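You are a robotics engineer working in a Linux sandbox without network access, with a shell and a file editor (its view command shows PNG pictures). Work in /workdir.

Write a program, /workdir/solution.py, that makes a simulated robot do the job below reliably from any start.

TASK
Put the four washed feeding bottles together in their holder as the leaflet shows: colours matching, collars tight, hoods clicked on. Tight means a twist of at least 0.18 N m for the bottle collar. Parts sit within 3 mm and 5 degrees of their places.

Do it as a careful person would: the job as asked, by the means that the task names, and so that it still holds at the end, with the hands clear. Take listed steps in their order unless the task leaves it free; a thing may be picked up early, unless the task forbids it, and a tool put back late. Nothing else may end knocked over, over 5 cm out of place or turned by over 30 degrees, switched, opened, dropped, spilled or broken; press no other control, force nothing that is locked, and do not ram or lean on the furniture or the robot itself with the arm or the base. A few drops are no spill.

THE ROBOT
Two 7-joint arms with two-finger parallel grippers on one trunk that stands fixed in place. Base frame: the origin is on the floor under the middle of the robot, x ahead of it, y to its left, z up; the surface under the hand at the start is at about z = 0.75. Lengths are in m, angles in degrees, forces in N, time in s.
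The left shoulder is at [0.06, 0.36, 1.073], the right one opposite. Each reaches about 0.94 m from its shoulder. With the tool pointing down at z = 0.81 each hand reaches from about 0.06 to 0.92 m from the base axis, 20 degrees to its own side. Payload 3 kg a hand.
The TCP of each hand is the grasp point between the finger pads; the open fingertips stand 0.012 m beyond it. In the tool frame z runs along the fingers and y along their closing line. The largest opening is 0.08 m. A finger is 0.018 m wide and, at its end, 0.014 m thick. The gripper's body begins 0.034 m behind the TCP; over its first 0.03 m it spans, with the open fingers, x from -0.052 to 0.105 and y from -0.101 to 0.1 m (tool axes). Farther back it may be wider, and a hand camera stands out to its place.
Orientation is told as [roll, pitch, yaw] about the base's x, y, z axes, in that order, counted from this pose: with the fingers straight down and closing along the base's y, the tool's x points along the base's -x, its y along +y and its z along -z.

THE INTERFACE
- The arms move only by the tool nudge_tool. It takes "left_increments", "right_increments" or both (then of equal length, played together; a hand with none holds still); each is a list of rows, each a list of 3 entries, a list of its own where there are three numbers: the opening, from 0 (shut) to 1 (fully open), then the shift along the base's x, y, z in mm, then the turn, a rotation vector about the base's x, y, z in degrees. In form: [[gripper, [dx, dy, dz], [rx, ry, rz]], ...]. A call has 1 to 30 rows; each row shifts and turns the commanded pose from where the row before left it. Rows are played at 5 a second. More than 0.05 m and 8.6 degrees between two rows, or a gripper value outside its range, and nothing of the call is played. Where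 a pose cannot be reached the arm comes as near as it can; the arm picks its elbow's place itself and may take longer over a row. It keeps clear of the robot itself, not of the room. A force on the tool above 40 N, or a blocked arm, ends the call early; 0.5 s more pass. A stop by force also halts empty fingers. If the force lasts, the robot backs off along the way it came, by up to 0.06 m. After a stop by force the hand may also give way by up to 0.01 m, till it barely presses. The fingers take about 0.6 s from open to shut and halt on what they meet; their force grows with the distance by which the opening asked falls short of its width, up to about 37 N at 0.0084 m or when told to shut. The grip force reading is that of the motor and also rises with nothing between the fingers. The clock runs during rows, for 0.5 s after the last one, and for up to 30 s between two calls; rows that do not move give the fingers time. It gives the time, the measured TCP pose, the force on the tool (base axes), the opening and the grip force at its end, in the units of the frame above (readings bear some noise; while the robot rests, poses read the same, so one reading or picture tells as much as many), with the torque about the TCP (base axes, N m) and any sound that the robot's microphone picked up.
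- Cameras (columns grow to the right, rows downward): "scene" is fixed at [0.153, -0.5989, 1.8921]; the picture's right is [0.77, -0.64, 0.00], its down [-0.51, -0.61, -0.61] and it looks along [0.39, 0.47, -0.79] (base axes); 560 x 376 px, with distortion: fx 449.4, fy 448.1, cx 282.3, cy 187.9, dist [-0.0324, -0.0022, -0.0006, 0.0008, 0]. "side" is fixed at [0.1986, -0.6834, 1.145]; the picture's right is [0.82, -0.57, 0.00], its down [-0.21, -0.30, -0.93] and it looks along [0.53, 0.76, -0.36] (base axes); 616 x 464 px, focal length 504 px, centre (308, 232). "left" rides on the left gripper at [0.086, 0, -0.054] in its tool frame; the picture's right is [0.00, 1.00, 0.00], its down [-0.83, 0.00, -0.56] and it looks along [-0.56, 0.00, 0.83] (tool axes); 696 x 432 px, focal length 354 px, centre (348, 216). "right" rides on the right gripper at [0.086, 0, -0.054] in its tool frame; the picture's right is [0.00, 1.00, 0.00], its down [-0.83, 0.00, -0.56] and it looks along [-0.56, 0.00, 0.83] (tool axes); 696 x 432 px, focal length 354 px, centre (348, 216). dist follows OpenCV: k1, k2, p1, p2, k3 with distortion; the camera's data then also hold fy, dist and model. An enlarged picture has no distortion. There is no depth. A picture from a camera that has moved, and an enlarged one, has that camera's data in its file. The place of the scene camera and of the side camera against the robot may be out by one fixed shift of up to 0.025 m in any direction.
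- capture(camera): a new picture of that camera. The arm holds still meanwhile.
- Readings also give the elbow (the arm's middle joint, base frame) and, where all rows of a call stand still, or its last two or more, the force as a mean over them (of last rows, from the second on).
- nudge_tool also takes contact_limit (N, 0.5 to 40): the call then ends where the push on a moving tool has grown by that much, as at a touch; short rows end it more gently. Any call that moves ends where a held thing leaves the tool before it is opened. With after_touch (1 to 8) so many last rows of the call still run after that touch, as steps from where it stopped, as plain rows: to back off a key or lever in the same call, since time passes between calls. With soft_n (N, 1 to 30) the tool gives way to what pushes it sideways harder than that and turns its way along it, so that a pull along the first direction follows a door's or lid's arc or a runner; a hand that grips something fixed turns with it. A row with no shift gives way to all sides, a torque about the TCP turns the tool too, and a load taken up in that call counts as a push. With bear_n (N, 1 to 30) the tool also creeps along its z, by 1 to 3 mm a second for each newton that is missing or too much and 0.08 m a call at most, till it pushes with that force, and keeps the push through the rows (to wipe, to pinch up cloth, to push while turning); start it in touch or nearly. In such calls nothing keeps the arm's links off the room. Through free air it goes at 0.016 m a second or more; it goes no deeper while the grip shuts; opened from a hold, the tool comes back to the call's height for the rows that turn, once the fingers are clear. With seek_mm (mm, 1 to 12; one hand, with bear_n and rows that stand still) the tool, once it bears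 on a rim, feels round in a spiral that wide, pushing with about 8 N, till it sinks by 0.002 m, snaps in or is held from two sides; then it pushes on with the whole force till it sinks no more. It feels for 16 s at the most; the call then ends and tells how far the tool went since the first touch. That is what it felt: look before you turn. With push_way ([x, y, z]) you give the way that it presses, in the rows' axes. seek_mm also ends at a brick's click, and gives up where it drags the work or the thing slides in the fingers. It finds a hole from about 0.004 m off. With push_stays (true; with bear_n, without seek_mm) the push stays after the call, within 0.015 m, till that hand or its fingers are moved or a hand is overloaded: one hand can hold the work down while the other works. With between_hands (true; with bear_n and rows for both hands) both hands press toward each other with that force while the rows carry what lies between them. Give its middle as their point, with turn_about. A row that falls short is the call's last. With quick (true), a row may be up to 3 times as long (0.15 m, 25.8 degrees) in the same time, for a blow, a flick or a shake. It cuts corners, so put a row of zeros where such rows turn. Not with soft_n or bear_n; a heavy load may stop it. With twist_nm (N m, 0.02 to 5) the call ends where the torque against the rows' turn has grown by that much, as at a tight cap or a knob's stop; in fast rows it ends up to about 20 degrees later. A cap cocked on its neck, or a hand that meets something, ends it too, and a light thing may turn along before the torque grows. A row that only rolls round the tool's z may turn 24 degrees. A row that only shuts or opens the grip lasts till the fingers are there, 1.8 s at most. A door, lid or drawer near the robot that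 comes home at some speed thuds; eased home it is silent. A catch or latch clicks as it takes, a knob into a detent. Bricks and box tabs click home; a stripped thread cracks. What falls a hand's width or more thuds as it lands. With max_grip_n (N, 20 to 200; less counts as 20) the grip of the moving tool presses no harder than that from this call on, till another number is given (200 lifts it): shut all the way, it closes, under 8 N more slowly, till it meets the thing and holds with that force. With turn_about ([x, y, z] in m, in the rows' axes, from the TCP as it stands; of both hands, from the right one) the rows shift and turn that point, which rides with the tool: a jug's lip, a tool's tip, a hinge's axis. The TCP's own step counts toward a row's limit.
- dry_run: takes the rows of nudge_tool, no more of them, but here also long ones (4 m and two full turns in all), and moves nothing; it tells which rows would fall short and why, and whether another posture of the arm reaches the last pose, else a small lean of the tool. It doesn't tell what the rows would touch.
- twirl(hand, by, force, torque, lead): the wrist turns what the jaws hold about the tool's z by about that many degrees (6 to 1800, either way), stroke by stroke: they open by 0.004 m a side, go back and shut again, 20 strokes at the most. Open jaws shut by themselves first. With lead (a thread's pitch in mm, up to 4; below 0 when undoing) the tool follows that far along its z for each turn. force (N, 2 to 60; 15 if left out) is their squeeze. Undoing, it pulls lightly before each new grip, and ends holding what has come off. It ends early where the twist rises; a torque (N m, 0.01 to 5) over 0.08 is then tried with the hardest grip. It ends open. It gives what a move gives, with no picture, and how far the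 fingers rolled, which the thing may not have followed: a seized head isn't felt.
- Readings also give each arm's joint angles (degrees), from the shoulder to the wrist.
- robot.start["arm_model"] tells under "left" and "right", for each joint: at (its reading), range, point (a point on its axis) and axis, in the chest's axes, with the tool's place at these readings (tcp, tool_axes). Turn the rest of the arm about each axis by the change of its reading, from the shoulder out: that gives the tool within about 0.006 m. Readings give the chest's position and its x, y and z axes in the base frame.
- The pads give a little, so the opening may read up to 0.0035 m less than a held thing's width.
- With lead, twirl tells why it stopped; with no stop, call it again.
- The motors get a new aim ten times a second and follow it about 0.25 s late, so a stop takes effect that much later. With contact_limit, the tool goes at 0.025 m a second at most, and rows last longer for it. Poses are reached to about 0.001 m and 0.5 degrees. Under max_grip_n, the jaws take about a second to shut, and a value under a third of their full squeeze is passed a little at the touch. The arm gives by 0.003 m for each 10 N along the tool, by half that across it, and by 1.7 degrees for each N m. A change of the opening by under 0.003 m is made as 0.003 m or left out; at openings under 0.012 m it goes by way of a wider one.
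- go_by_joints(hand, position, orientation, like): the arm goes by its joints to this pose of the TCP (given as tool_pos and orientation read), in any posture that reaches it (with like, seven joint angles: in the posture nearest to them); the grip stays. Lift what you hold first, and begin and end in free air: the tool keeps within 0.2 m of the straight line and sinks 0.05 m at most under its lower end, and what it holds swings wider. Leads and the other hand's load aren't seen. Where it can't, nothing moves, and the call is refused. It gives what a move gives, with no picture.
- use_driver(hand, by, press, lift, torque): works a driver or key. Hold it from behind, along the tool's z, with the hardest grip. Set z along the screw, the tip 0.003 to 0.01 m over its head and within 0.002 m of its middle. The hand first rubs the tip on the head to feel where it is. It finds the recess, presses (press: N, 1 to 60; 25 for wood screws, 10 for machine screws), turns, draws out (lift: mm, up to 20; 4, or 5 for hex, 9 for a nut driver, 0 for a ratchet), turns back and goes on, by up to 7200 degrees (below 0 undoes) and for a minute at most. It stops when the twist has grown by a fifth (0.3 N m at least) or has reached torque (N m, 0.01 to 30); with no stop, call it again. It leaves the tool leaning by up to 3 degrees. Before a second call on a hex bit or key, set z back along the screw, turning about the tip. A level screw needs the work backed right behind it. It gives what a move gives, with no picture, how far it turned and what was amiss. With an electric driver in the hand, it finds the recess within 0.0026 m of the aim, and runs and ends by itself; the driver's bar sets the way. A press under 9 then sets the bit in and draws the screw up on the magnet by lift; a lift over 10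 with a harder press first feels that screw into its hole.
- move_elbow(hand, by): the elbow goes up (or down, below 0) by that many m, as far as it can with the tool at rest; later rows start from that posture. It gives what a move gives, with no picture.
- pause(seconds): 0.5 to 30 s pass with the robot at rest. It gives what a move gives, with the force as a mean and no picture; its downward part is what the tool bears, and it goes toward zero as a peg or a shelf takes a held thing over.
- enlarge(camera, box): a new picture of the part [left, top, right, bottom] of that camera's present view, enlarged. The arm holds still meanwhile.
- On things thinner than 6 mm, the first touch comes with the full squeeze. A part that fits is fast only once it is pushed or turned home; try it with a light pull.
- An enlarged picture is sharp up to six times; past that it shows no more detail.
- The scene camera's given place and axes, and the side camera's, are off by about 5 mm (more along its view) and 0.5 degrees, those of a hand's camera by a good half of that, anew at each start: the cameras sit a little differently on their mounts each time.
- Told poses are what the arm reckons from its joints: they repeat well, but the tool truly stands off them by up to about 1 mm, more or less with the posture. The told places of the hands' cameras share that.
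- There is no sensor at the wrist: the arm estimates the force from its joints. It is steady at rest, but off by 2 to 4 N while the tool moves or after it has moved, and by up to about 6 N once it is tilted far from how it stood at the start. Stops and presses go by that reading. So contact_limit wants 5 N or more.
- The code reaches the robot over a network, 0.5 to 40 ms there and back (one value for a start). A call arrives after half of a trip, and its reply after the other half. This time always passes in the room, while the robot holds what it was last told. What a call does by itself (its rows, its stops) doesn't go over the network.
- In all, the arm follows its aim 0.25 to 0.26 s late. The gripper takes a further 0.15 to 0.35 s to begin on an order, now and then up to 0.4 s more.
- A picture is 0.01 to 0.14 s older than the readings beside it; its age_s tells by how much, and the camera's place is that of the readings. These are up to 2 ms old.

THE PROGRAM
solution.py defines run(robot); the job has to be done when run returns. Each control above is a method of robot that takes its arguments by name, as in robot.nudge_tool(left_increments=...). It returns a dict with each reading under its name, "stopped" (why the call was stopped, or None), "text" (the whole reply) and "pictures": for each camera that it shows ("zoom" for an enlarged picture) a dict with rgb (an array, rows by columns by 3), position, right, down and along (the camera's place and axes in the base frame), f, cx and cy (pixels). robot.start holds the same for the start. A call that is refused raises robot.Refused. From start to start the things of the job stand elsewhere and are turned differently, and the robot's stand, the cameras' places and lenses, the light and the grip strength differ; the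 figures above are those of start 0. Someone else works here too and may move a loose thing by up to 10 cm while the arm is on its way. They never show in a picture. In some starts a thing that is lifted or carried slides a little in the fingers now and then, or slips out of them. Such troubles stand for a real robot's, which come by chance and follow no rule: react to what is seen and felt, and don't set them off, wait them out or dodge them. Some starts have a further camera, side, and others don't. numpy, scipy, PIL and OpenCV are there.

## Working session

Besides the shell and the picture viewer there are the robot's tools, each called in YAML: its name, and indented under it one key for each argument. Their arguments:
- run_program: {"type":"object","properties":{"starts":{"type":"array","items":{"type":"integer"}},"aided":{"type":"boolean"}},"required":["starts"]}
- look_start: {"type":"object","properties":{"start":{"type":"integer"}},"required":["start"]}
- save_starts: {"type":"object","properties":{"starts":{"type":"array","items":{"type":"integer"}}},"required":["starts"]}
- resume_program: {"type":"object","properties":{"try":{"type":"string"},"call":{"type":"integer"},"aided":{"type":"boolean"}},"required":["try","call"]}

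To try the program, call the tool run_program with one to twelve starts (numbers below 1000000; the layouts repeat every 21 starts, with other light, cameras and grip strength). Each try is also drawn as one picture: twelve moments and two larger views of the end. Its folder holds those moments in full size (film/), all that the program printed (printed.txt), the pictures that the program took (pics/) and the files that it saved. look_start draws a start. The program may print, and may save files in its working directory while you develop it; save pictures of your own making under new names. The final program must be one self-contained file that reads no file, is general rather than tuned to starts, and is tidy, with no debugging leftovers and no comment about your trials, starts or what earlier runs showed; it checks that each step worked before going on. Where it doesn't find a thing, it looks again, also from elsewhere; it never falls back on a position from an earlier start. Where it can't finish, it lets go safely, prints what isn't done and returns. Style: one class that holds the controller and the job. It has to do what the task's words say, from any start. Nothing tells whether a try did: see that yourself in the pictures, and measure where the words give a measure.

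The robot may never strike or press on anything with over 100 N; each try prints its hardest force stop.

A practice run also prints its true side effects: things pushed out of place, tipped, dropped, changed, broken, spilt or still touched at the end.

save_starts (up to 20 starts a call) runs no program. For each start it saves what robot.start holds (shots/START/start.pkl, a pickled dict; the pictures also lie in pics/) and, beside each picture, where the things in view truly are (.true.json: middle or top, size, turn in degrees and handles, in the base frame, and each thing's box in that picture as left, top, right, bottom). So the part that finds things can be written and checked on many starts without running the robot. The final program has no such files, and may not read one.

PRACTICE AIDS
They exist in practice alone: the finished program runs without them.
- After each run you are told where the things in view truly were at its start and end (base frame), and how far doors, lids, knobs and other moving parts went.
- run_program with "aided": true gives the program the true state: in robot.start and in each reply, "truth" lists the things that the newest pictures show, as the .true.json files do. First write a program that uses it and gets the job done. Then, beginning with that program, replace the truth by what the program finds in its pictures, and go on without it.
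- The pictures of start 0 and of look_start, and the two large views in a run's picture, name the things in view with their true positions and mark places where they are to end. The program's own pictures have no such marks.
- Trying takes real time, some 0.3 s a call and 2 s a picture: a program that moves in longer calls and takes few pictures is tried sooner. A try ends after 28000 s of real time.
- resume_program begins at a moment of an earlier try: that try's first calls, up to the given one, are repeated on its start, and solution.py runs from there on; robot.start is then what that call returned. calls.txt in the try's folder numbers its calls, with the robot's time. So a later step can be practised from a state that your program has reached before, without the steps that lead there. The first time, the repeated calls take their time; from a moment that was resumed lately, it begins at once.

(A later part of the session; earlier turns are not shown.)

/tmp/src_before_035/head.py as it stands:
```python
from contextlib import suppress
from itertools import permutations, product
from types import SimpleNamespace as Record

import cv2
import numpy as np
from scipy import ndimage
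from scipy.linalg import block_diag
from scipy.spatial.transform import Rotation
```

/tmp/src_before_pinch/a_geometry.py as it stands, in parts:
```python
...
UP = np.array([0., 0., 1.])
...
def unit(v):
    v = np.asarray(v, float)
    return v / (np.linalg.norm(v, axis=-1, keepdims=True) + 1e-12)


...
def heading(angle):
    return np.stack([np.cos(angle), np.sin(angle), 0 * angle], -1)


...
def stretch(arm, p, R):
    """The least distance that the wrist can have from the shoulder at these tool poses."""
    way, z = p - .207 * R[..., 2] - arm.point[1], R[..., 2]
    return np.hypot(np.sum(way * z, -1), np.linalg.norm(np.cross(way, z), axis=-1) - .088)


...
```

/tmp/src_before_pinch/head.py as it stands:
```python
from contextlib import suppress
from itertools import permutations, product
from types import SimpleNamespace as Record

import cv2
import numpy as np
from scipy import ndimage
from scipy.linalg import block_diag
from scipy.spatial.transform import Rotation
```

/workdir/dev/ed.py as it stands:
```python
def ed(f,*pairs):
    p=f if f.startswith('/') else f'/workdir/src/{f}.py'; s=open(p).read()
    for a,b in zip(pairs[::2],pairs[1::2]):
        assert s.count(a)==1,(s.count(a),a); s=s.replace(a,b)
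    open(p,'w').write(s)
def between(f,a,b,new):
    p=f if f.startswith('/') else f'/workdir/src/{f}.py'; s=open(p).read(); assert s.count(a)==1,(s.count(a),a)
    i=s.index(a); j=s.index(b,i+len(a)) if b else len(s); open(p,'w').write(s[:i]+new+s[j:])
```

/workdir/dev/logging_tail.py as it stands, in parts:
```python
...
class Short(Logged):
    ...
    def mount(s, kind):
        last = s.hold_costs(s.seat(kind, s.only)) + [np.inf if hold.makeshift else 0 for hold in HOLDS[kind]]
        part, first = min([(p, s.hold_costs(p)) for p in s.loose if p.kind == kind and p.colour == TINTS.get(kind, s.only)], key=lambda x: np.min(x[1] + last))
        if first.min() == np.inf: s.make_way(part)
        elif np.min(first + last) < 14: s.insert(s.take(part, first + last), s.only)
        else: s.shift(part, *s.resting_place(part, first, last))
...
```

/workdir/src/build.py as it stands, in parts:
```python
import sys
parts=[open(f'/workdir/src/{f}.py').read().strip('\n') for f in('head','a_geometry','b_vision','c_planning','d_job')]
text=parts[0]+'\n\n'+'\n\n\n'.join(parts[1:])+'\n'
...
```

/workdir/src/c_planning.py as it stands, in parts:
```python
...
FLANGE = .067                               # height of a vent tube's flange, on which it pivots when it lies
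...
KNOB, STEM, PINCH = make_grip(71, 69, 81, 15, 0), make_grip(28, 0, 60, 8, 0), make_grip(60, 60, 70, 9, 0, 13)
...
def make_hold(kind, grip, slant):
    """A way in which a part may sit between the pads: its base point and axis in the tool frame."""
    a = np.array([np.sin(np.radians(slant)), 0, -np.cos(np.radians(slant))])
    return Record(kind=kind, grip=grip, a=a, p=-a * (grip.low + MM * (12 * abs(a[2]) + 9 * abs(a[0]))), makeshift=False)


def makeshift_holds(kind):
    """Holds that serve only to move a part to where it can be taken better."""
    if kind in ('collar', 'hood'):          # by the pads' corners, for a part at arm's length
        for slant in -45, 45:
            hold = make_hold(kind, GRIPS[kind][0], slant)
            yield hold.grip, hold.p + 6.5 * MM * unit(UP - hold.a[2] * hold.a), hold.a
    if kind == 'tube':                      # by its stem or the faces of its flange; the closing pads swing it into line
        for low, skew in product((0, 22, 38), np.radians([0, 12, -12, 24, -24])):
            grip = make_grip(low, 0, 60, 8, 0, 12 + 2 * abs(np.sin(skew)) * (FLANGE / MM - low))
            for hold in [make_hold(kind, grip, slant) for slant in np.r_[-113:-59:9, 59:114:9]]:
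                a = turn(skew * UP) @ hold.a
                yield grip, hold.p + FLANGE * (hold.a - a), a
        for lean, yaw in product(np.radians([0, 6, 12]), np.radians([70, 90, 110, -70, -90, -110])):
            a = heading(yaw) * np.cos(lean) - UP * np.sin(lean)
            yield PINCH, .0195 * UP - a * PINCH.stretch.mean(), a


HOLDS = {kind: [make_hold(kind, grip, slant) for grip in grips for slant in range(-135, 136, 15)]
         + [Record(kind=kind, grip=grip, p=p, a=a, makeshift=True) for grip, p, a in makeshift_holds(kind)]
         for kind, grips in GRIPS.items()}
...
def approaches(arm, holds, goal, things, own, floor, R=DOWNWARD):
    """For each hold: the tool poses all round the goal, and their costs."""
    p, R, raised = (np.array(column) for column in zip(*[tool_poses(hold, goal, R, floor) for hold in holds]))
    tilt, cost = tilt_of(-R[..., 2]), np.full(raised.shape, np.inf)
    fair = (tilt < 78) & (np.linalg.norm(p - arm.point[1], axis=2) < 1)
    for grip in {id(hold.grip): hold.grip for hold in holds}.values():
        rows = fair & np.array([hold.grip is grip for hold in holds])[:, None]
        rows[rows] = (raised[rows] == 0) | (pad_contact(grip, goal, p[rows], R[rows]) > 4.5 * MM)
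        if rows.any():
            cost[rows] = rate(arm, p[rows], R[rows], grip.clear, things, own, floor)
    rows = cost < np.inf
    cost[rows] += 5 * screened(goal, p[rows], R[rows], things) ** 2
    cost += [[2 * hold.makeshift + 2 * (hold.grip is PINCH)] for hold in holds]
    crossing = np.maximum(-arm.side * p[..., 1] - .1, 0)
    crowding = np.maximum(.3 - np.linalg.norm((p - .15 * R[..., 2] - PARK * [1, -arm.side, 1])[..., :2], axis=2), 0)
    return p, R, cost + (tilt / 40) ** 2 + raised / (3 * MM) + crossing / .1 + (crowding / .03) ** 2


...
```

```bash
cd /workdir && mv dev/SURVEY_ONLY dev/SURVEY_ONLY.off && cat > dev/_t.py <<'EOF'
exec(open('/workdir/dev/ed.py').read())
ed('c_planning',
"""MM * (12 * abs(a[2]) + 9 * abs(a[0]))), makeshift=False)""", """MM * (12 * abs(a[2]) + 9 * abs(a[0]))), risk=0)""",
'''"""Holds that serve only to move a part to where it can be taken better."""''',
'''"""Holds that serve only to move a part to where it can be taken better: grip, base point, axis and risk."""''',
"""unit(UP - hold.a[2] * hold.a), hold.a
""", """unit(UP - hold.a[2] * hold.a), hold.a, 2
""",
"""yield grip, hold.p + FLANGE * (hold.a - a), a
""", """yield grip, hold.p + FLANGE * (hold.a - a), a, 2
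""",
"""        for lean, yaw in product(np.radians([0, 6, 12]), np.radians([70, 90, 110, -70, -90, -110])):
            a = heading(yaw) * np.cos(lean) - UP * np.sin(lean)
            yield PINCH, .0195 * UP - a * PINCH.stretch.mean(), a
""",
"""        for lean, yaw in product(np.radians([0, 6]), np.radians([70, 90, 110, -70, -90, -110])):
            a = heading(yaw) * np.cos(lean) - UP * np.sin(lean)
            yield PINCH, .0195 * UP - a * PINCH.stretch.mean(), a, 4 + 20 * lean + 4 * abs(a[0])
""",
"""[Record(kind=kind, grip=grip, p=p, a=a, makeshift=True) for grip, p, a in makeshift_holds(kind)]""",
"""[Record(kind=kind, grip=grip, p=p, a=a, risk=risk) for grip, p, a, risk in makeshift_holds(kind)]""",
"""    cost += [[2 * hold.makeshift + 2 * (hold.grip is PINCH)] for hold in holds]
""", """    cost += [[hold.risk] for hold in holds]
""")
ed('d_job', "np.inf if hold.makeshift else 0", "np.inf if hold.risk else 0")
EOF
./py dev/_t.py; grep -n "makeshift" src/*.py dev/*.py; cat src/head.py; cat dev/sim.py; cat dev/logging_tail.py
```

```text
src/c_planning.py:37:def makeshift_holds(kind):
src/c_planning.py:55:         + [Record(kind=kind, grip=grip, p=p, a=a, risk=risk) for grip, p, a, risk in makeshift_holds(kind)]
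dev/_t.py:3:"""MM * (12 * abs(a[2]) + 9 * abs(a[0]))), makeshift=False)""", """MM * (12 * abs(a[2]) + 9 * abs(a[0]))), risk=0)""",
dev/_t.py:20:"""[Record(kind=kind, grip=grip, p=p, a=a, makeshift=True) for grip, p, a in makeshift_holds(kind)]""",
dev/_t.py:21:"""[Record(kind=kind, grip=grip, p=p, a=a, risk=risk) for grip, p, a, risk in makeshift_holds(kind)]""",
dev/_t.py:22:"""    cost += [[2 * hold.makeshift + 2 * (hold.grip is PINCH)] for hold in holds]
dev/_t.py:25:ed('d_job', "np.inf if hold.makeshift else 0", "np.inf if hold.risk else 0")
dev/logging_tail.py:80:        was = middle(part); print(_t(), ' take', hand, _d(part), f'slant {np.degrees(np.arctan2(hold.a[0], -hold.a[2])):.0f} w{hold.grip.width}' + (f' MAKESHIFT {hold.a.round(2)} low {hold.grip.low}' if hold.makeshift else ''))
dev/logging_tail.py:126:        last = s.hold_costs(s.seat(kind, s.only)) + [np.inf if hold.makeshift else 0 for hold in HOLDS[kind]]
dev/sim.py:88:        s.say(f"| {hand[0].upper()}:{part.colour[:2]}{'' if part.a[2]>.9 else '(%.0f)'%tilt_of(part.a)}{'*' if hold.grip is not GRIPS[part.kind][0] or hold.makeshift else ''}"); return super().close_on(part,costs)
dev/solution_clean_v1.py:784:    A makeshift hold serves only to move the part to where it can be taken better."""
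dev/solution_clean_v1.py:791:            holds.append(Record(kind=kind, grip=grip, a=swung, p=p + FLANGE * (a - swung), makeshift=grip.low == 0))
dev/solution_clean_v1.py:793:                holds.append(Record(kind=kind, grip=grip, a=a, p=p + 6.5 * MM * unit(UP - a[2] * a), makeshift=True))
dev/solution_clean_v1.py:1538:        weak = [np.inf if hold.makeshift else 0 for hold in HOLDS[kind]]
from contextlib import suppress
from copy import deepcopy
from itertools import permutations, product
from types import SimpleNamespace as Record

import cv2
import numpy as np
from scipy import ndimage
from scipy.linalg import block_diag
from scipy.spatial.transform import Rotation

"""offline plan simulator: kinematic robot, perfect vision"""
from rp import *
import time,traceback,rp
RUNS={0:'031_start210',1:'032_start232',2:'031_start212',3:'032_start234',4:'032_start235',5:'032_start236',6:'032_start237',7:'032_start238',8:'032_start239',9:'032_start240',15:'032_start246'}
RUNS.update({L:f'031_start{210+L}' for L in (10,11,12,13,14,16,17,18,19,20)})
class Refused(Exception): pass
def follow(arm,q,p,R):
    q=q[None].copy(); low,high=(arm.limits+np.radians([2,-2])).T; low[3]=np.radians(29)
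    for _ in range(25):
        t,now,places,axes=forward(arm,q); miss=np.c_[p-t,.2*rotvec(R@now.swapaxes(1,2))]
        if np.linalg.norm(miss)<2e-4: break
        J=np.concatenate([np.cross(axes,t[:,None]-places),.2*axes],2)*np.array([1,1,.8,1,1,1,1])[:,None]
        step=np.array([1,1,.8,1,1,1,1])*(J@np.linalg.solve(J.swapaxes(1,2)@J+1e-4*np.eye(6),miss[...,None]))[...,0]
        q=np.clip(q+step/np.maximum(1,np.abs(step).max()/.2),low,high)
    return q[0],np.linalg.norm(miss)
class Fake:
    Refused=Refused
    def __init__(s,start):
        s.start=start; s.arms={h:make_arm(start,h) for h in SIDE}; s.clock=0; s.n=0; s.w={h:.08 for h in SIDE}; s.width={h:0 for h in SIDE}
        s.T={h:(PARK*[1,SIDE[h],1],tool_axes(0)) for h in SIDE}; s.q={h:inverse(s.arms[h],s.T[h][0][None],s.T[h][1][None])[0][0] for h in SIDE}; s.notes={}
        s.start=dict(start,**s.reply())
    def reply(s):
        r=dict(stopped=None,clock=s.clock,text='',heard='snap')
        for h in SIDE: r.update({h+'_tool_pos':s.T[h][0].tolist(),h+'_orientation':Rotation.from_matrix(s.T[h][1]@DOWNWARD).as_euler('xyz',degrees=True).tolist(),h+'_joint angles':np.degrees(s.q[h]).tolist(),h+'_gripper_width':s.w[h],h+'_grasp_force':30})
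        return r
    def note(s,key,v):
        key=(s.job.doing,)+key
        if v<s.notes.get(key,0): s.notes[key]=v
    def watch(s,h):
        j=s.job; p,R=s.T[h]; B=hand_balls(s.w[h],j.held[h]); n=len(hand_balls(0)); C=placed(B,p[None],R[None])[0]; F,r=forearm_balls(s.arms[h],s.q[h][None]); F=F[0]
        for t in j.things():
            g=gap_to(t,C)-B[:,3]; name=t.kind if t.kind!='box' else 'box%.0f'%(t.half[0]*1e3)
            own=t.kind!='box' and np.linalg.norm((middle(t)-p)[:2])<.06 or t.kind=='box' and t.half[2]<.006
            if not own:
                s.note((h,'hand',name),g[:n].min())
                if len(g)>n and j.doing[1]=='far': s.note((h,'held',name),g[n:].min())
            s.note((h,'forearm',name),(gap_to(t,F)-r).min())
        if F[:,0].max()>j.centre()[0]-.22: s.note((h,'forearm','table'),(F[:,2]-r).min()-TABLE)
        o=OTHER[h]; B2=hand_balls(s.w[o]); C2=placed(B2,s.T[o][0][None],s.T[o][1][None])[0]; F2,_=forearm_balls(s.arms[o],s.q[o][None])
        A=np.r_[np.c_[C,B[:,3]],np.c_[F,r]]; A2=np.r_[np.c_[C2,B2[:,3]],np.c_[F2[0],r]]
        s.note((h,'other arm',f'z{p[2]:.1f}',f'z{s.T[o][0][2]:.1f}'),(np.linalg.norm(A[:,None,:3]-A2[:,:3],axis=2)-A[:,3:]-A2[:,3]).min()-.005)
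    def nudge_tool(s,dry=False,**k):
        h=[h for h in SIDE if h+'_increments' in k][0]; rows=k[h+'_increments']; (p,R),q=s.T[h],s.q[h]; worst=0
        assert len(rows)<=30,len(rows)
        for g,d,r in rows:
            if not dry: assert np.linalg.norm(d)<=50 and (np.linalg.norm(r)<=8.6),(d,r)
            p,R=p+np.array(d)*MM,turn(np.radians(r))@R
            moving=np.any(d) or np.any(r)
            if moving: q,miss=follow(s.arms[h],q,p,R); worst=max(worst,miss)
            if not dry:
                s.T[h],s.q[h]=(p,R),q; s.w[h]=max(g*.08,s.width[h] if g*.08<s.width[h] else 0)
                if moving: s.watch(h); s.note((h,'short')+((str(p.round(2)),str(np.degrees(q).round())) if miss>.01 and not any('short' in k and v<0 for k,v in s.notes.items() if k[0]==s.job.doing) else ()),.004-miss)
        if dry: return dict(text='every row is in reach' if worst<.003 else 'short')
        if worst>.003:
            t,now,_,_=forward(s.arms[h],q[None]); s.T[h]=t[0],now[0]
        s.clock+=len(rows)/5+.5; s.n+=1; return s.reply()
    def dry_run(s,**k): return s.nudge_tool(dry=True,**k)
    def go_by_joints(s,hand,position,orientation,like):
        p,R=np.array(position),Rotation.from_euler('xyz',orientation,degrees=True).as_matrix()@DOWNWARD
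        q,miss=follow(s.arms[hand],np.radians(like),p,R); q0=s.q[hand]
        if miss>.003: raise Refused(f'go_by_joints {position}')
        for f in np.linspace(0,1,12):
            s.q[hand]=q0+f*(q-q0); t,now,_,_=forward(s.arms[hand],s.q[hand][None]); s.T[hand]=t[0],now[0]; s.watch(hand)
        s.T[hand]=p,R; s.clock+=4; s.n+=1; s.job.say('J'); return s.reply()
def _refine(part,*a,**k): part.quality=.8
G=BottleAssembly.run.__globals__; G['refine']=_refine
class Sim(BottleAssembly):
    def __init__(s,L):
        robot=Fake(pickle.load(open(f'/workdir/shots/{L}/start.pkl','rb'))); super().__init__(robot); robot.job=s
        S=pickle.load(open(f'/workdir/dev/sv/sv_{RUNS[L]}.pkl','rb'))
        for k in 'stacks','loose','fixtures','blocks','floor': setattr(s,k,S[k])
        s.doing=('start','far'); s.out=[]; s.tours=1
    def say(s,t): s.out.append(t)
    def survey(s): s.tours+=1
    def look(s,h): s.robot.clock+=.7; return Record(tool=s.pose(h),opening=s.robot.w[h])
    def follow_holder(s,*a,**k): return True
    def follow_stack(s,c,*a,**k): k=s.stacks[c]; return k[len(k)>1].p
    def check_held(s,hand,view):
        (p,R),hold=view.tool,s.held[hand]; return make_part(hold.kind,hold.colour,p+R@hold.p,R@hold.a)
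    def check_seated(s,*a): pass
    def twist(s,h): return True
    def hover(s,hand,hold,goal,lift,look):
        s.doing=(s.doing[0],'far'); p,R=super().hover(hand,hold,goal,lift,look); s.doing=(s.doing[0],'near')
        c=s.options(hand,[hold],goal,s.things(),R)[2][0][0]; s.say(f'{tilt_of(-R[:,2]):.0f}°c{c:.1f}'); return p,R
    def close_on(s,part,costs):
        row, column = np.unravel_index(costs.argmin(), costs.shape); hand, hold = list(SIDE)[row], HOLDS[part.kind][column]
        s.robot.width[hand]=hold.grip.width; s.doing=(f'{part.kind}/{part.colour}','far')
        s.say(f"| {hand[0].upper()}:{part.colour[:2]}{'' if part.a[2]>.9 else '(%.0f)'%tilt_of(part.a)}{'*' if hold.grip is not GRIPS[part.kind][0] or hold.makeshift else ''}"); return super().close_on(part,costs)
    def set_down(s,hand,rest): s.say(f'RELAY({rest.p[0]:.2f},{rest.p[1]:.2f})'); super().set_down(hand,rest)
    def insert(s,hand,c): s.say('>'+c[:2]); super().insert(hand,c)
    def run_down(s,c): s.doing=('run_down/'+c,'near'); s.robot.width=dict.fromkeys(SIDE,.05); super().run_down(c)
    def tighten(s):
        s.doing=('tighten%d'%len(s.tight),'near'); s.robot.width=dict.fromkeys(SIDE,.05); was=set(s.tight); 
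        st={c:stance(s.arms,s.stacks,c,s.loose+s.fixtures,s.floor) for c in COLOURS}
        super().tighten(); c=(s.tight-was).pop(); s.say(f'| {c[:2]} by {st[c][1]} c{st[c][0]:.1f}')
    def make_room(s):
        c=s.centre(); r=s.rings()[0].p-s.rings()[3].p; super().make_room(); r2=s.rings()[0].p-s.rings()[3].p
        if np.any(r!=r2): s.say(f'ROOM {((s.centre()-c)/MM).round()[:2]} {np.degrees(np.arctan2(r[0],r[1])-np.arctan2(r2[0],r2[1])):.0f}')
    def next_step(s):
        step=s.left_to_do()[0][0]
        if step!=getattr(s,'step',None): s.step=step; s.say('\n  '+step)
        try: super().next_step()
        except (RuntimeError,Refused) as e: s.say(f'!!! {e}'); s.errors=getattr(s,'errors',0)+1; assert s.errors<3,'gave up'; raise
G['print']=lambda *a: None
if __name__=='__main__':
    for L in map(int,sys.argv[1:]):
        t=time.process_time(); j=Sim(L)
        try: j.run()
        except Exception as e: j.say(traceback.format_exc() if 'gave up' not in str(e) else 'GAVE UP')
        print(f'L{L} left {len(j.left_to_do())} robot {j.robot.clock:.0f}s calls {j.robot.n} cpu {time.process_time()-t:.0f}',' '.join(j.out))
        print('  NOTES',[(k[0][0],k[0][1],*k[1:],round(v/MM)) for k,v in j.robot.notes.items() if v<-.0015 and 'box1000' not in k],flush=True)


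# ================= development logging =================
import pickle, time, traceback, os
np.set_printoptions(precision=4, suppress=True, linewidth=200)
_J = Record(job=None, n=0, calls=0, quiet=0, t0=time.time(), worst={})
import builtins
def print(*a):
    line = ' '.join(map(str, a))
    with open('log.txt', 'a') as f: f.write(line + '\n')
    if line.startswith(('Setback', 'Not done', 'All four', 'The hands', 'Traceback')): builtins.print((_t() + ' ' + line)[:130])
def _t(): return f"[{_J.calls} t{_J.job.state['clock']:.0f}]"
def _d(p): return f"{p.kind}/{p.colour} {(p.p / MM).round(1)} t{tilt_of(p.a):.0f} q{p.quality:.2f}"
def _draw(v, parts, name):
    im = np.clip(v.rgb * v.lens.gain, 0, 255).astype(np.uint8)
    for p in parts:
        if p.kind == 'box': continue
        P, N, T, s = outline(p, v.eye, max(1.5 * MM, np.linalg.norm(p.p - v.eye) / 70)); k = ~hidden(P, v.eye, [o for o in parts if o is not p and o.kind != 'box'])
        for (x, y), f in zip(project(v, P[k]), s[k]):
            if abs(x) < 3000 and abs(y) < 3000: cv2.circle(im, (int(x * 16), int(y * 16)), 12, (255, 0, 0) if f else (0, 255, 255), -1, cv2.LINE_AA, 4)
    cv2.putText(im, name, (4, 16), 0, .55, (255, 0, 255), 2)
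    cv2.imwrite(f'v_{name}.jpg', im[..., ::-1], [cv2.IMWRITE_JPEG_QUALITY, 80])
class _Counted:
    def __init__(s, r): s.r = r; s.start = r.start; s.Refused = r.Refused
    def __getattr__(s, n):
        def f(**k):
            _J.calls += 1; r = getattr(s.r, n)(**k)
            _J.text = r['text']
            if r.get('truth'): _J.truth = r['truth']
            if n not in ('capture', 'dry_run'):
                with open('trace.txt', 'a') as f: f.write(f"{_J.calls} {n} {r['clock']:.1f} " + ' | '.join(' '.join(str(r[h + c]) for c in ('_tool_pos', '_orientation', '_joint angles', '_elbow', '_force', '_torque', '_gripper_width', '_grasp_force')) for h in SIDE if h + '_increments' in k or k.get('hand') == h) + '\n')
            return r
        return f
def _truth(p):
    T = [t for t in getattr(_J, 'truth', []) if {'bottle': 'feeding', 'ring': 'xx'}.get(p.kind, p.kind) in t['name']]
    if not T: return ''
    t = min(T, key=lambda t: np.linalg.norm(middle(p) - t['centre'])); e = (middle(p) - t['centre']) / MM
    return f" ERR {e.round(1)} tilt {t['tilt']}" if np.linalg.norm(e) < 25 else ''
class Logged(BottleAssembly):
    def __init__(s, robot):
        super().__init__(_Counted(robot)); _J.job = s; s.last = None; s.inhand = []
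    def call(s, control, **k):
        st = super().call(control, **k)
        if st or s.state.get('heard'):
            h = k.get('hand') or [h for h in SIDE if h + '_increments' in k][0]
            print(_t(), '   stop', (st or '')[:130].split('; the comm')[0], s.state.get('heard'), s.state[h + '_tool_pos'], 'F', s.state[h + '_force'], 'w', s.state[h + '_gripper_width'])
        return st
    def flush(s):
        if s.last:
            v, name = s.last; s.last = None; _draw(v, s.loose + sum(s.stacks.values(), []) + s.inhand, name); s.inhand = []
    def play(s, hand, steps, **k):
        s.flush(); r = super().play(hand, steps, **k)
        if 'bear_n' in k: print(_t(), '   bear', k, s.state[hand + '_tool_pos'], 'F', s.state[hand + '_force'], 'w', s.state[hand + '_gripper_width'], [l[:200] for l in s.state['text'].split('\n') if not l.startswith(('left', 'right', 'chest', 'clock', 'truth'))] if 'seek_mm' in k else '')
        return r
    def look(s, hand):
        v = super().look(hand); v.n = _J.calls; v.hand = hand; s.last = v, f'{_J.calls:04d}'
        _J.views[v.n] = (hand, v.tool, v.opening); return v
    def get_bearings(s):
        s.bearings = getattr(s, 'bearings', 0) + 1
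        if s.bearings > 9 or time.time() - _J.t0 > 5400: raise KeyboardInterrupt
        super().get_bearings()
    def tour(s):
        s.views = super().tour(); return s.views
    def survey(s):
        t = time.process_time(); super().survey()
        print(_t(), 'SURVEY', s.centre(), len(s.fixtures) - 3, 'blocks; wanted', s.wanted(), f'cpu {time.process_time() - t:.0f}', [(l.shift / MM).round(1) for l in s.lenses.values()])
        print('   weak:', [_d(p) + f' s{getattr(p, "score", 0):.2f}' for p in s.loose if p.quality < .35 or getattr(p, 'score', 1) < .65])
        for v in s.views: _draw(v, s.loose + sum(s.stacks.values(), []), f'{v.n:04d}')
        s.last = None; s.dump()
    def dump(s):
        pickle.dump({k: v for k, v in vars(s).items() if k not in ('robot', 'state', 'views', 'last', 'inhand', 'floor') and not callable(v)}, open(f'state_{_J.calls:04d}.pkl', 'wb'))
        if _J.floor is not s.floor: pickle.dump(s.floor, open(f'floor_{_J.calls:04d}.pkl', 'wb')); _J.floor = s.floor
        pickle.dump(_J.views, open('views.pkl', 'wb'))
    def next_step(s):
        s.flush(); s.dump(); print(_t(), 'STEP', s.left_to_do()[0][0], f'wall {time.time() - _J.t0:.0f} cpu {time.process_time():.0f}')
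        try: super().next_step()
        except Exception: s.flush(); s.dump(); print(_t(), 'FAILED'); raise
    def close_on(s, part, costs):
        row, column = np.unravel_index(costs.argmin(), costs.shape); hand, hold = list(SIDE)[row], HOLDS[part.kind][column]
        was = middle(part); print(_t(), ' take', hand, _d(part), f'slant {np.degrees(np.arctan2(hold.a[0], -hold.a[2])):.0f} w{hold.grip.width}' + (f' MAKESHIFT {hold.a.round(2)} low {hold.grip.low}' if hold.makeshift else ''))
        try: return super().close_on(part, costs)
        finally: print(_t(), '   seen', _d(part), 'moved', ((middle(part) - was) / MM).round(1), _truth(part), 'tool', s.state[hand + '_orientation'], 'w', s.state[hand + '_gripper_width'], s.state[hand + '_grasp_force'])
    def check_held(s, hand, view):
        h = s.held[hand]; p, a = h.p, h.a; global fit_held; keep = fit_held; got = []
        def spy(*k): got.append(keep(*k)); s.inhand = [got[0]]; return got[0]
        fit_held = spy
        try: part = super().check_held(hand, view)
        except RuntimeError: print(_t(), '   lost', _d(got[0]), view.opening, s.state[hand + '_grasp_force']); raise
        finally: fit_held = keep
        part.quality = got[0].quality
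        print(_t(), f'   held d{((h.p - p) / MM).round(1)} da{np.degrees(np.cross(a, h.a)).round(1)} q{part.quality:.2f} w{view.opening} f{s.state[hand + "_grasp_force"]}', _truth(part)); return part
    def follow_stack(s, colour, view, around=()):
        k = s.stacks[colour]; was = k[len(k) > 1].p; p = super().follow_stack(colour, view, around); k = s.stacks[colour]
        print(_t(), f'   stack {colour} {(p / MM).round(1)} d{((p - was) / MM).round(1)} off-ring {((p - k[0].p) / MM).round(1)[:2]} q', [round(float(x.quality), 2) for x in k], _truth(k[len(k) > 1])); return p
    def descend(s, hand, p, R, *a):
        r = super().descend(hand, p, R, *a)
        if a and r < .003: return r
        print(_t(), f'   down {((s.pose(hand)[0] - p) / MM).round(1)} F', s.state[hand + '_force'], f'tilt {tilt_of(-R[:, 2]):.0f}'); return r
    def check_seated(s, hand, part, colour):
        try: super().check_seated(hand, part, colour)
        finally: print(_t(), '   seated', _d(part), 'off', ((part.p - s.seat(part.kind, colour).p) / MM).round(1), _truth(part))
    def settle(s, hand, p, R):
        try: super().settle(hand, p, R)
        except RuntimeError: print(_t(), '   SHORT', p, Rotation.from_matrix(R @ DOWNWARD).as_euler('xyz', degrees=True).round(), s.state[hand + '_tool_pos'], s.state[hand + '_orientation'], s.state[hand + '_joint angles']); raise
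    def reaches(s, hand, poses):
        r = super().reaches(hand, poses)
        if not r: print(_t(), '   DRY', hand, poses[-1][0], Rotation.from_matrix(poses[-1][1] @ DOWNWARD).as_euler('xyz', degrees=True).round(), _J.text[:260])
        return r
    def change_posture(s, hand, *a):
        was = s.state[hand + '_joint angles']; r = super().change_posture(hand, *a); print(_t(), '   posture', hand, was, s.state[hand + '_joint angles'] if r else 'REFUSED'); return r
    def set_down(s, hand, rest):
        print(_t(), ' set down', _d(rest)); super().set_down(hand, rest)
    def make_room(s):
        c = s.centre(); super().make_room(); print(_t(), 'ROOM', ((s.centre() - c) / MM).round(1), [round(float(stance(s.arms, {k: stack_up(v[0], ('bottle', 'teat')) for k, v in s.stacks.items()}, c, s.fixtures, s.floor)[0]), 1) for c in COLOURS])
    def twist(s, hand):
        log, play = [], s.play
        def spy(*a, **k):
            r = play(*a, **k); log.append((s.state[hand + '_torque'][2], s.state[OTHER[hand] + '_torque'][2])); return r
        log.append((s.state[hand + '_torque'][2], s.state[OTHER[hand] + '_torque'][2])); s.play = spy
        try: r = super().twist(hand)
        finally: del s.play
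        print(_t(), '   twist', hand, r, log, 'F', s.state[hand + '_force'], s.state[OTHER[hand] + '_force'], s.state[OTHER[hand] + '_joint angles']); return r
class Short(Logged):
    def left_to_do(s): return [x for x in super().left_to_do() if x[1] == s.only]
    def mount(s, kind):
        last = s.hold_costs(s.seat(kind, s.only)) + [np.inf if hold.makeshift else 0 for hold in HOLDS[kind]]
        part, first = min([(p, s.hold_costs(p)) for p in s.loose if p.kind == kind and p.colour == TINTS.get(kind, s.only)], key=lambda x: np.min(x[1] + last))
        if first.min() == np.inf: s.make_way(part)
        elif np.min(first + last) < 14: s.insert(s.take(part, first + last), s.only)
        else: s.shift(part, *s.resting_place(part, first, last))
    def tighten(s):
        rest = set(COLOURS) - {s.only}; s.tight |= rest
        try: super().tighten()
        finally: s.tight -= rest
    def clear_front(s):
        rest = set(COLOURS) - {s.only}; s.tight |= rest
        try: super().clear_front()
        finally: s.tight -= rest
def run(robot):
    _J.views = {}; _J.floor = None
    job = Logged(robot)
    if os.path.exists('/workdir/dev/SHORT'):
        job = Short(robot); job.only = COLOURS[int(robot.start['right_tool_pos'][0] * 1e4) % 4]; print('ONLY', job.only, os.getcwd())
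    if os.path.exists('/workdir/dev/SURVEY_ONLY'):
        job.let_go_safely(); job.survey()
        if job.wanted(): job.survey()
        try: exec(open('/workdir/dev/SURVEY_ONLY').read(), globals() | {'job': job})
        except Exception: print(traceback.format_exc())
        job.flush()
        pickle.dump(getattr(_J, 'truth', None), open('truth.pkl', 'wb')); print(_t(), 'END', f'wall {time.time() - _J.t0:.0f} cpu {time.process_time():.0f}'); return
    if RESUME:
        import glob
        for f in sorted(glob.glob(f'/workdir/runs/{RESUME[0]}/state_*.pkl')):
            if int(f[-8:-4]) <= RESUME[1]: vars(job).update(pickle.load(open(f, 'rb')))
        floors = [f for f in sorted(glob.glob(f'/workdir/runs/{RESUME[0]}/floor_*.pkl')) if int(f[-8:-4]) <= RESUME[1]]
        job.floor = pickle.load(open(floors[-1], 'rb')) if floors else pickle.load(open('/tmp/scene105.pkl', 'rb'))[3]
        _J.calls = RESUME[1]
        for k, n in enumerate(('let_go_safely', 'survey') if RESUME[1] > 0 and not os.path.exists('/workdir/dev/RESURVEY') else ()):
            def once(k=k, n=n): delattr(job, n)
            setattr(job, n, once)
    try: job.run()
    except (Exception, KeyboardInterrupt): print(traceback.format_exc())
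    job.flush(); job.dump(); print(_t(), 'END', f'wall {time.time() - _J.t0:.0f} cpu {time.process_time():.0f}')
```

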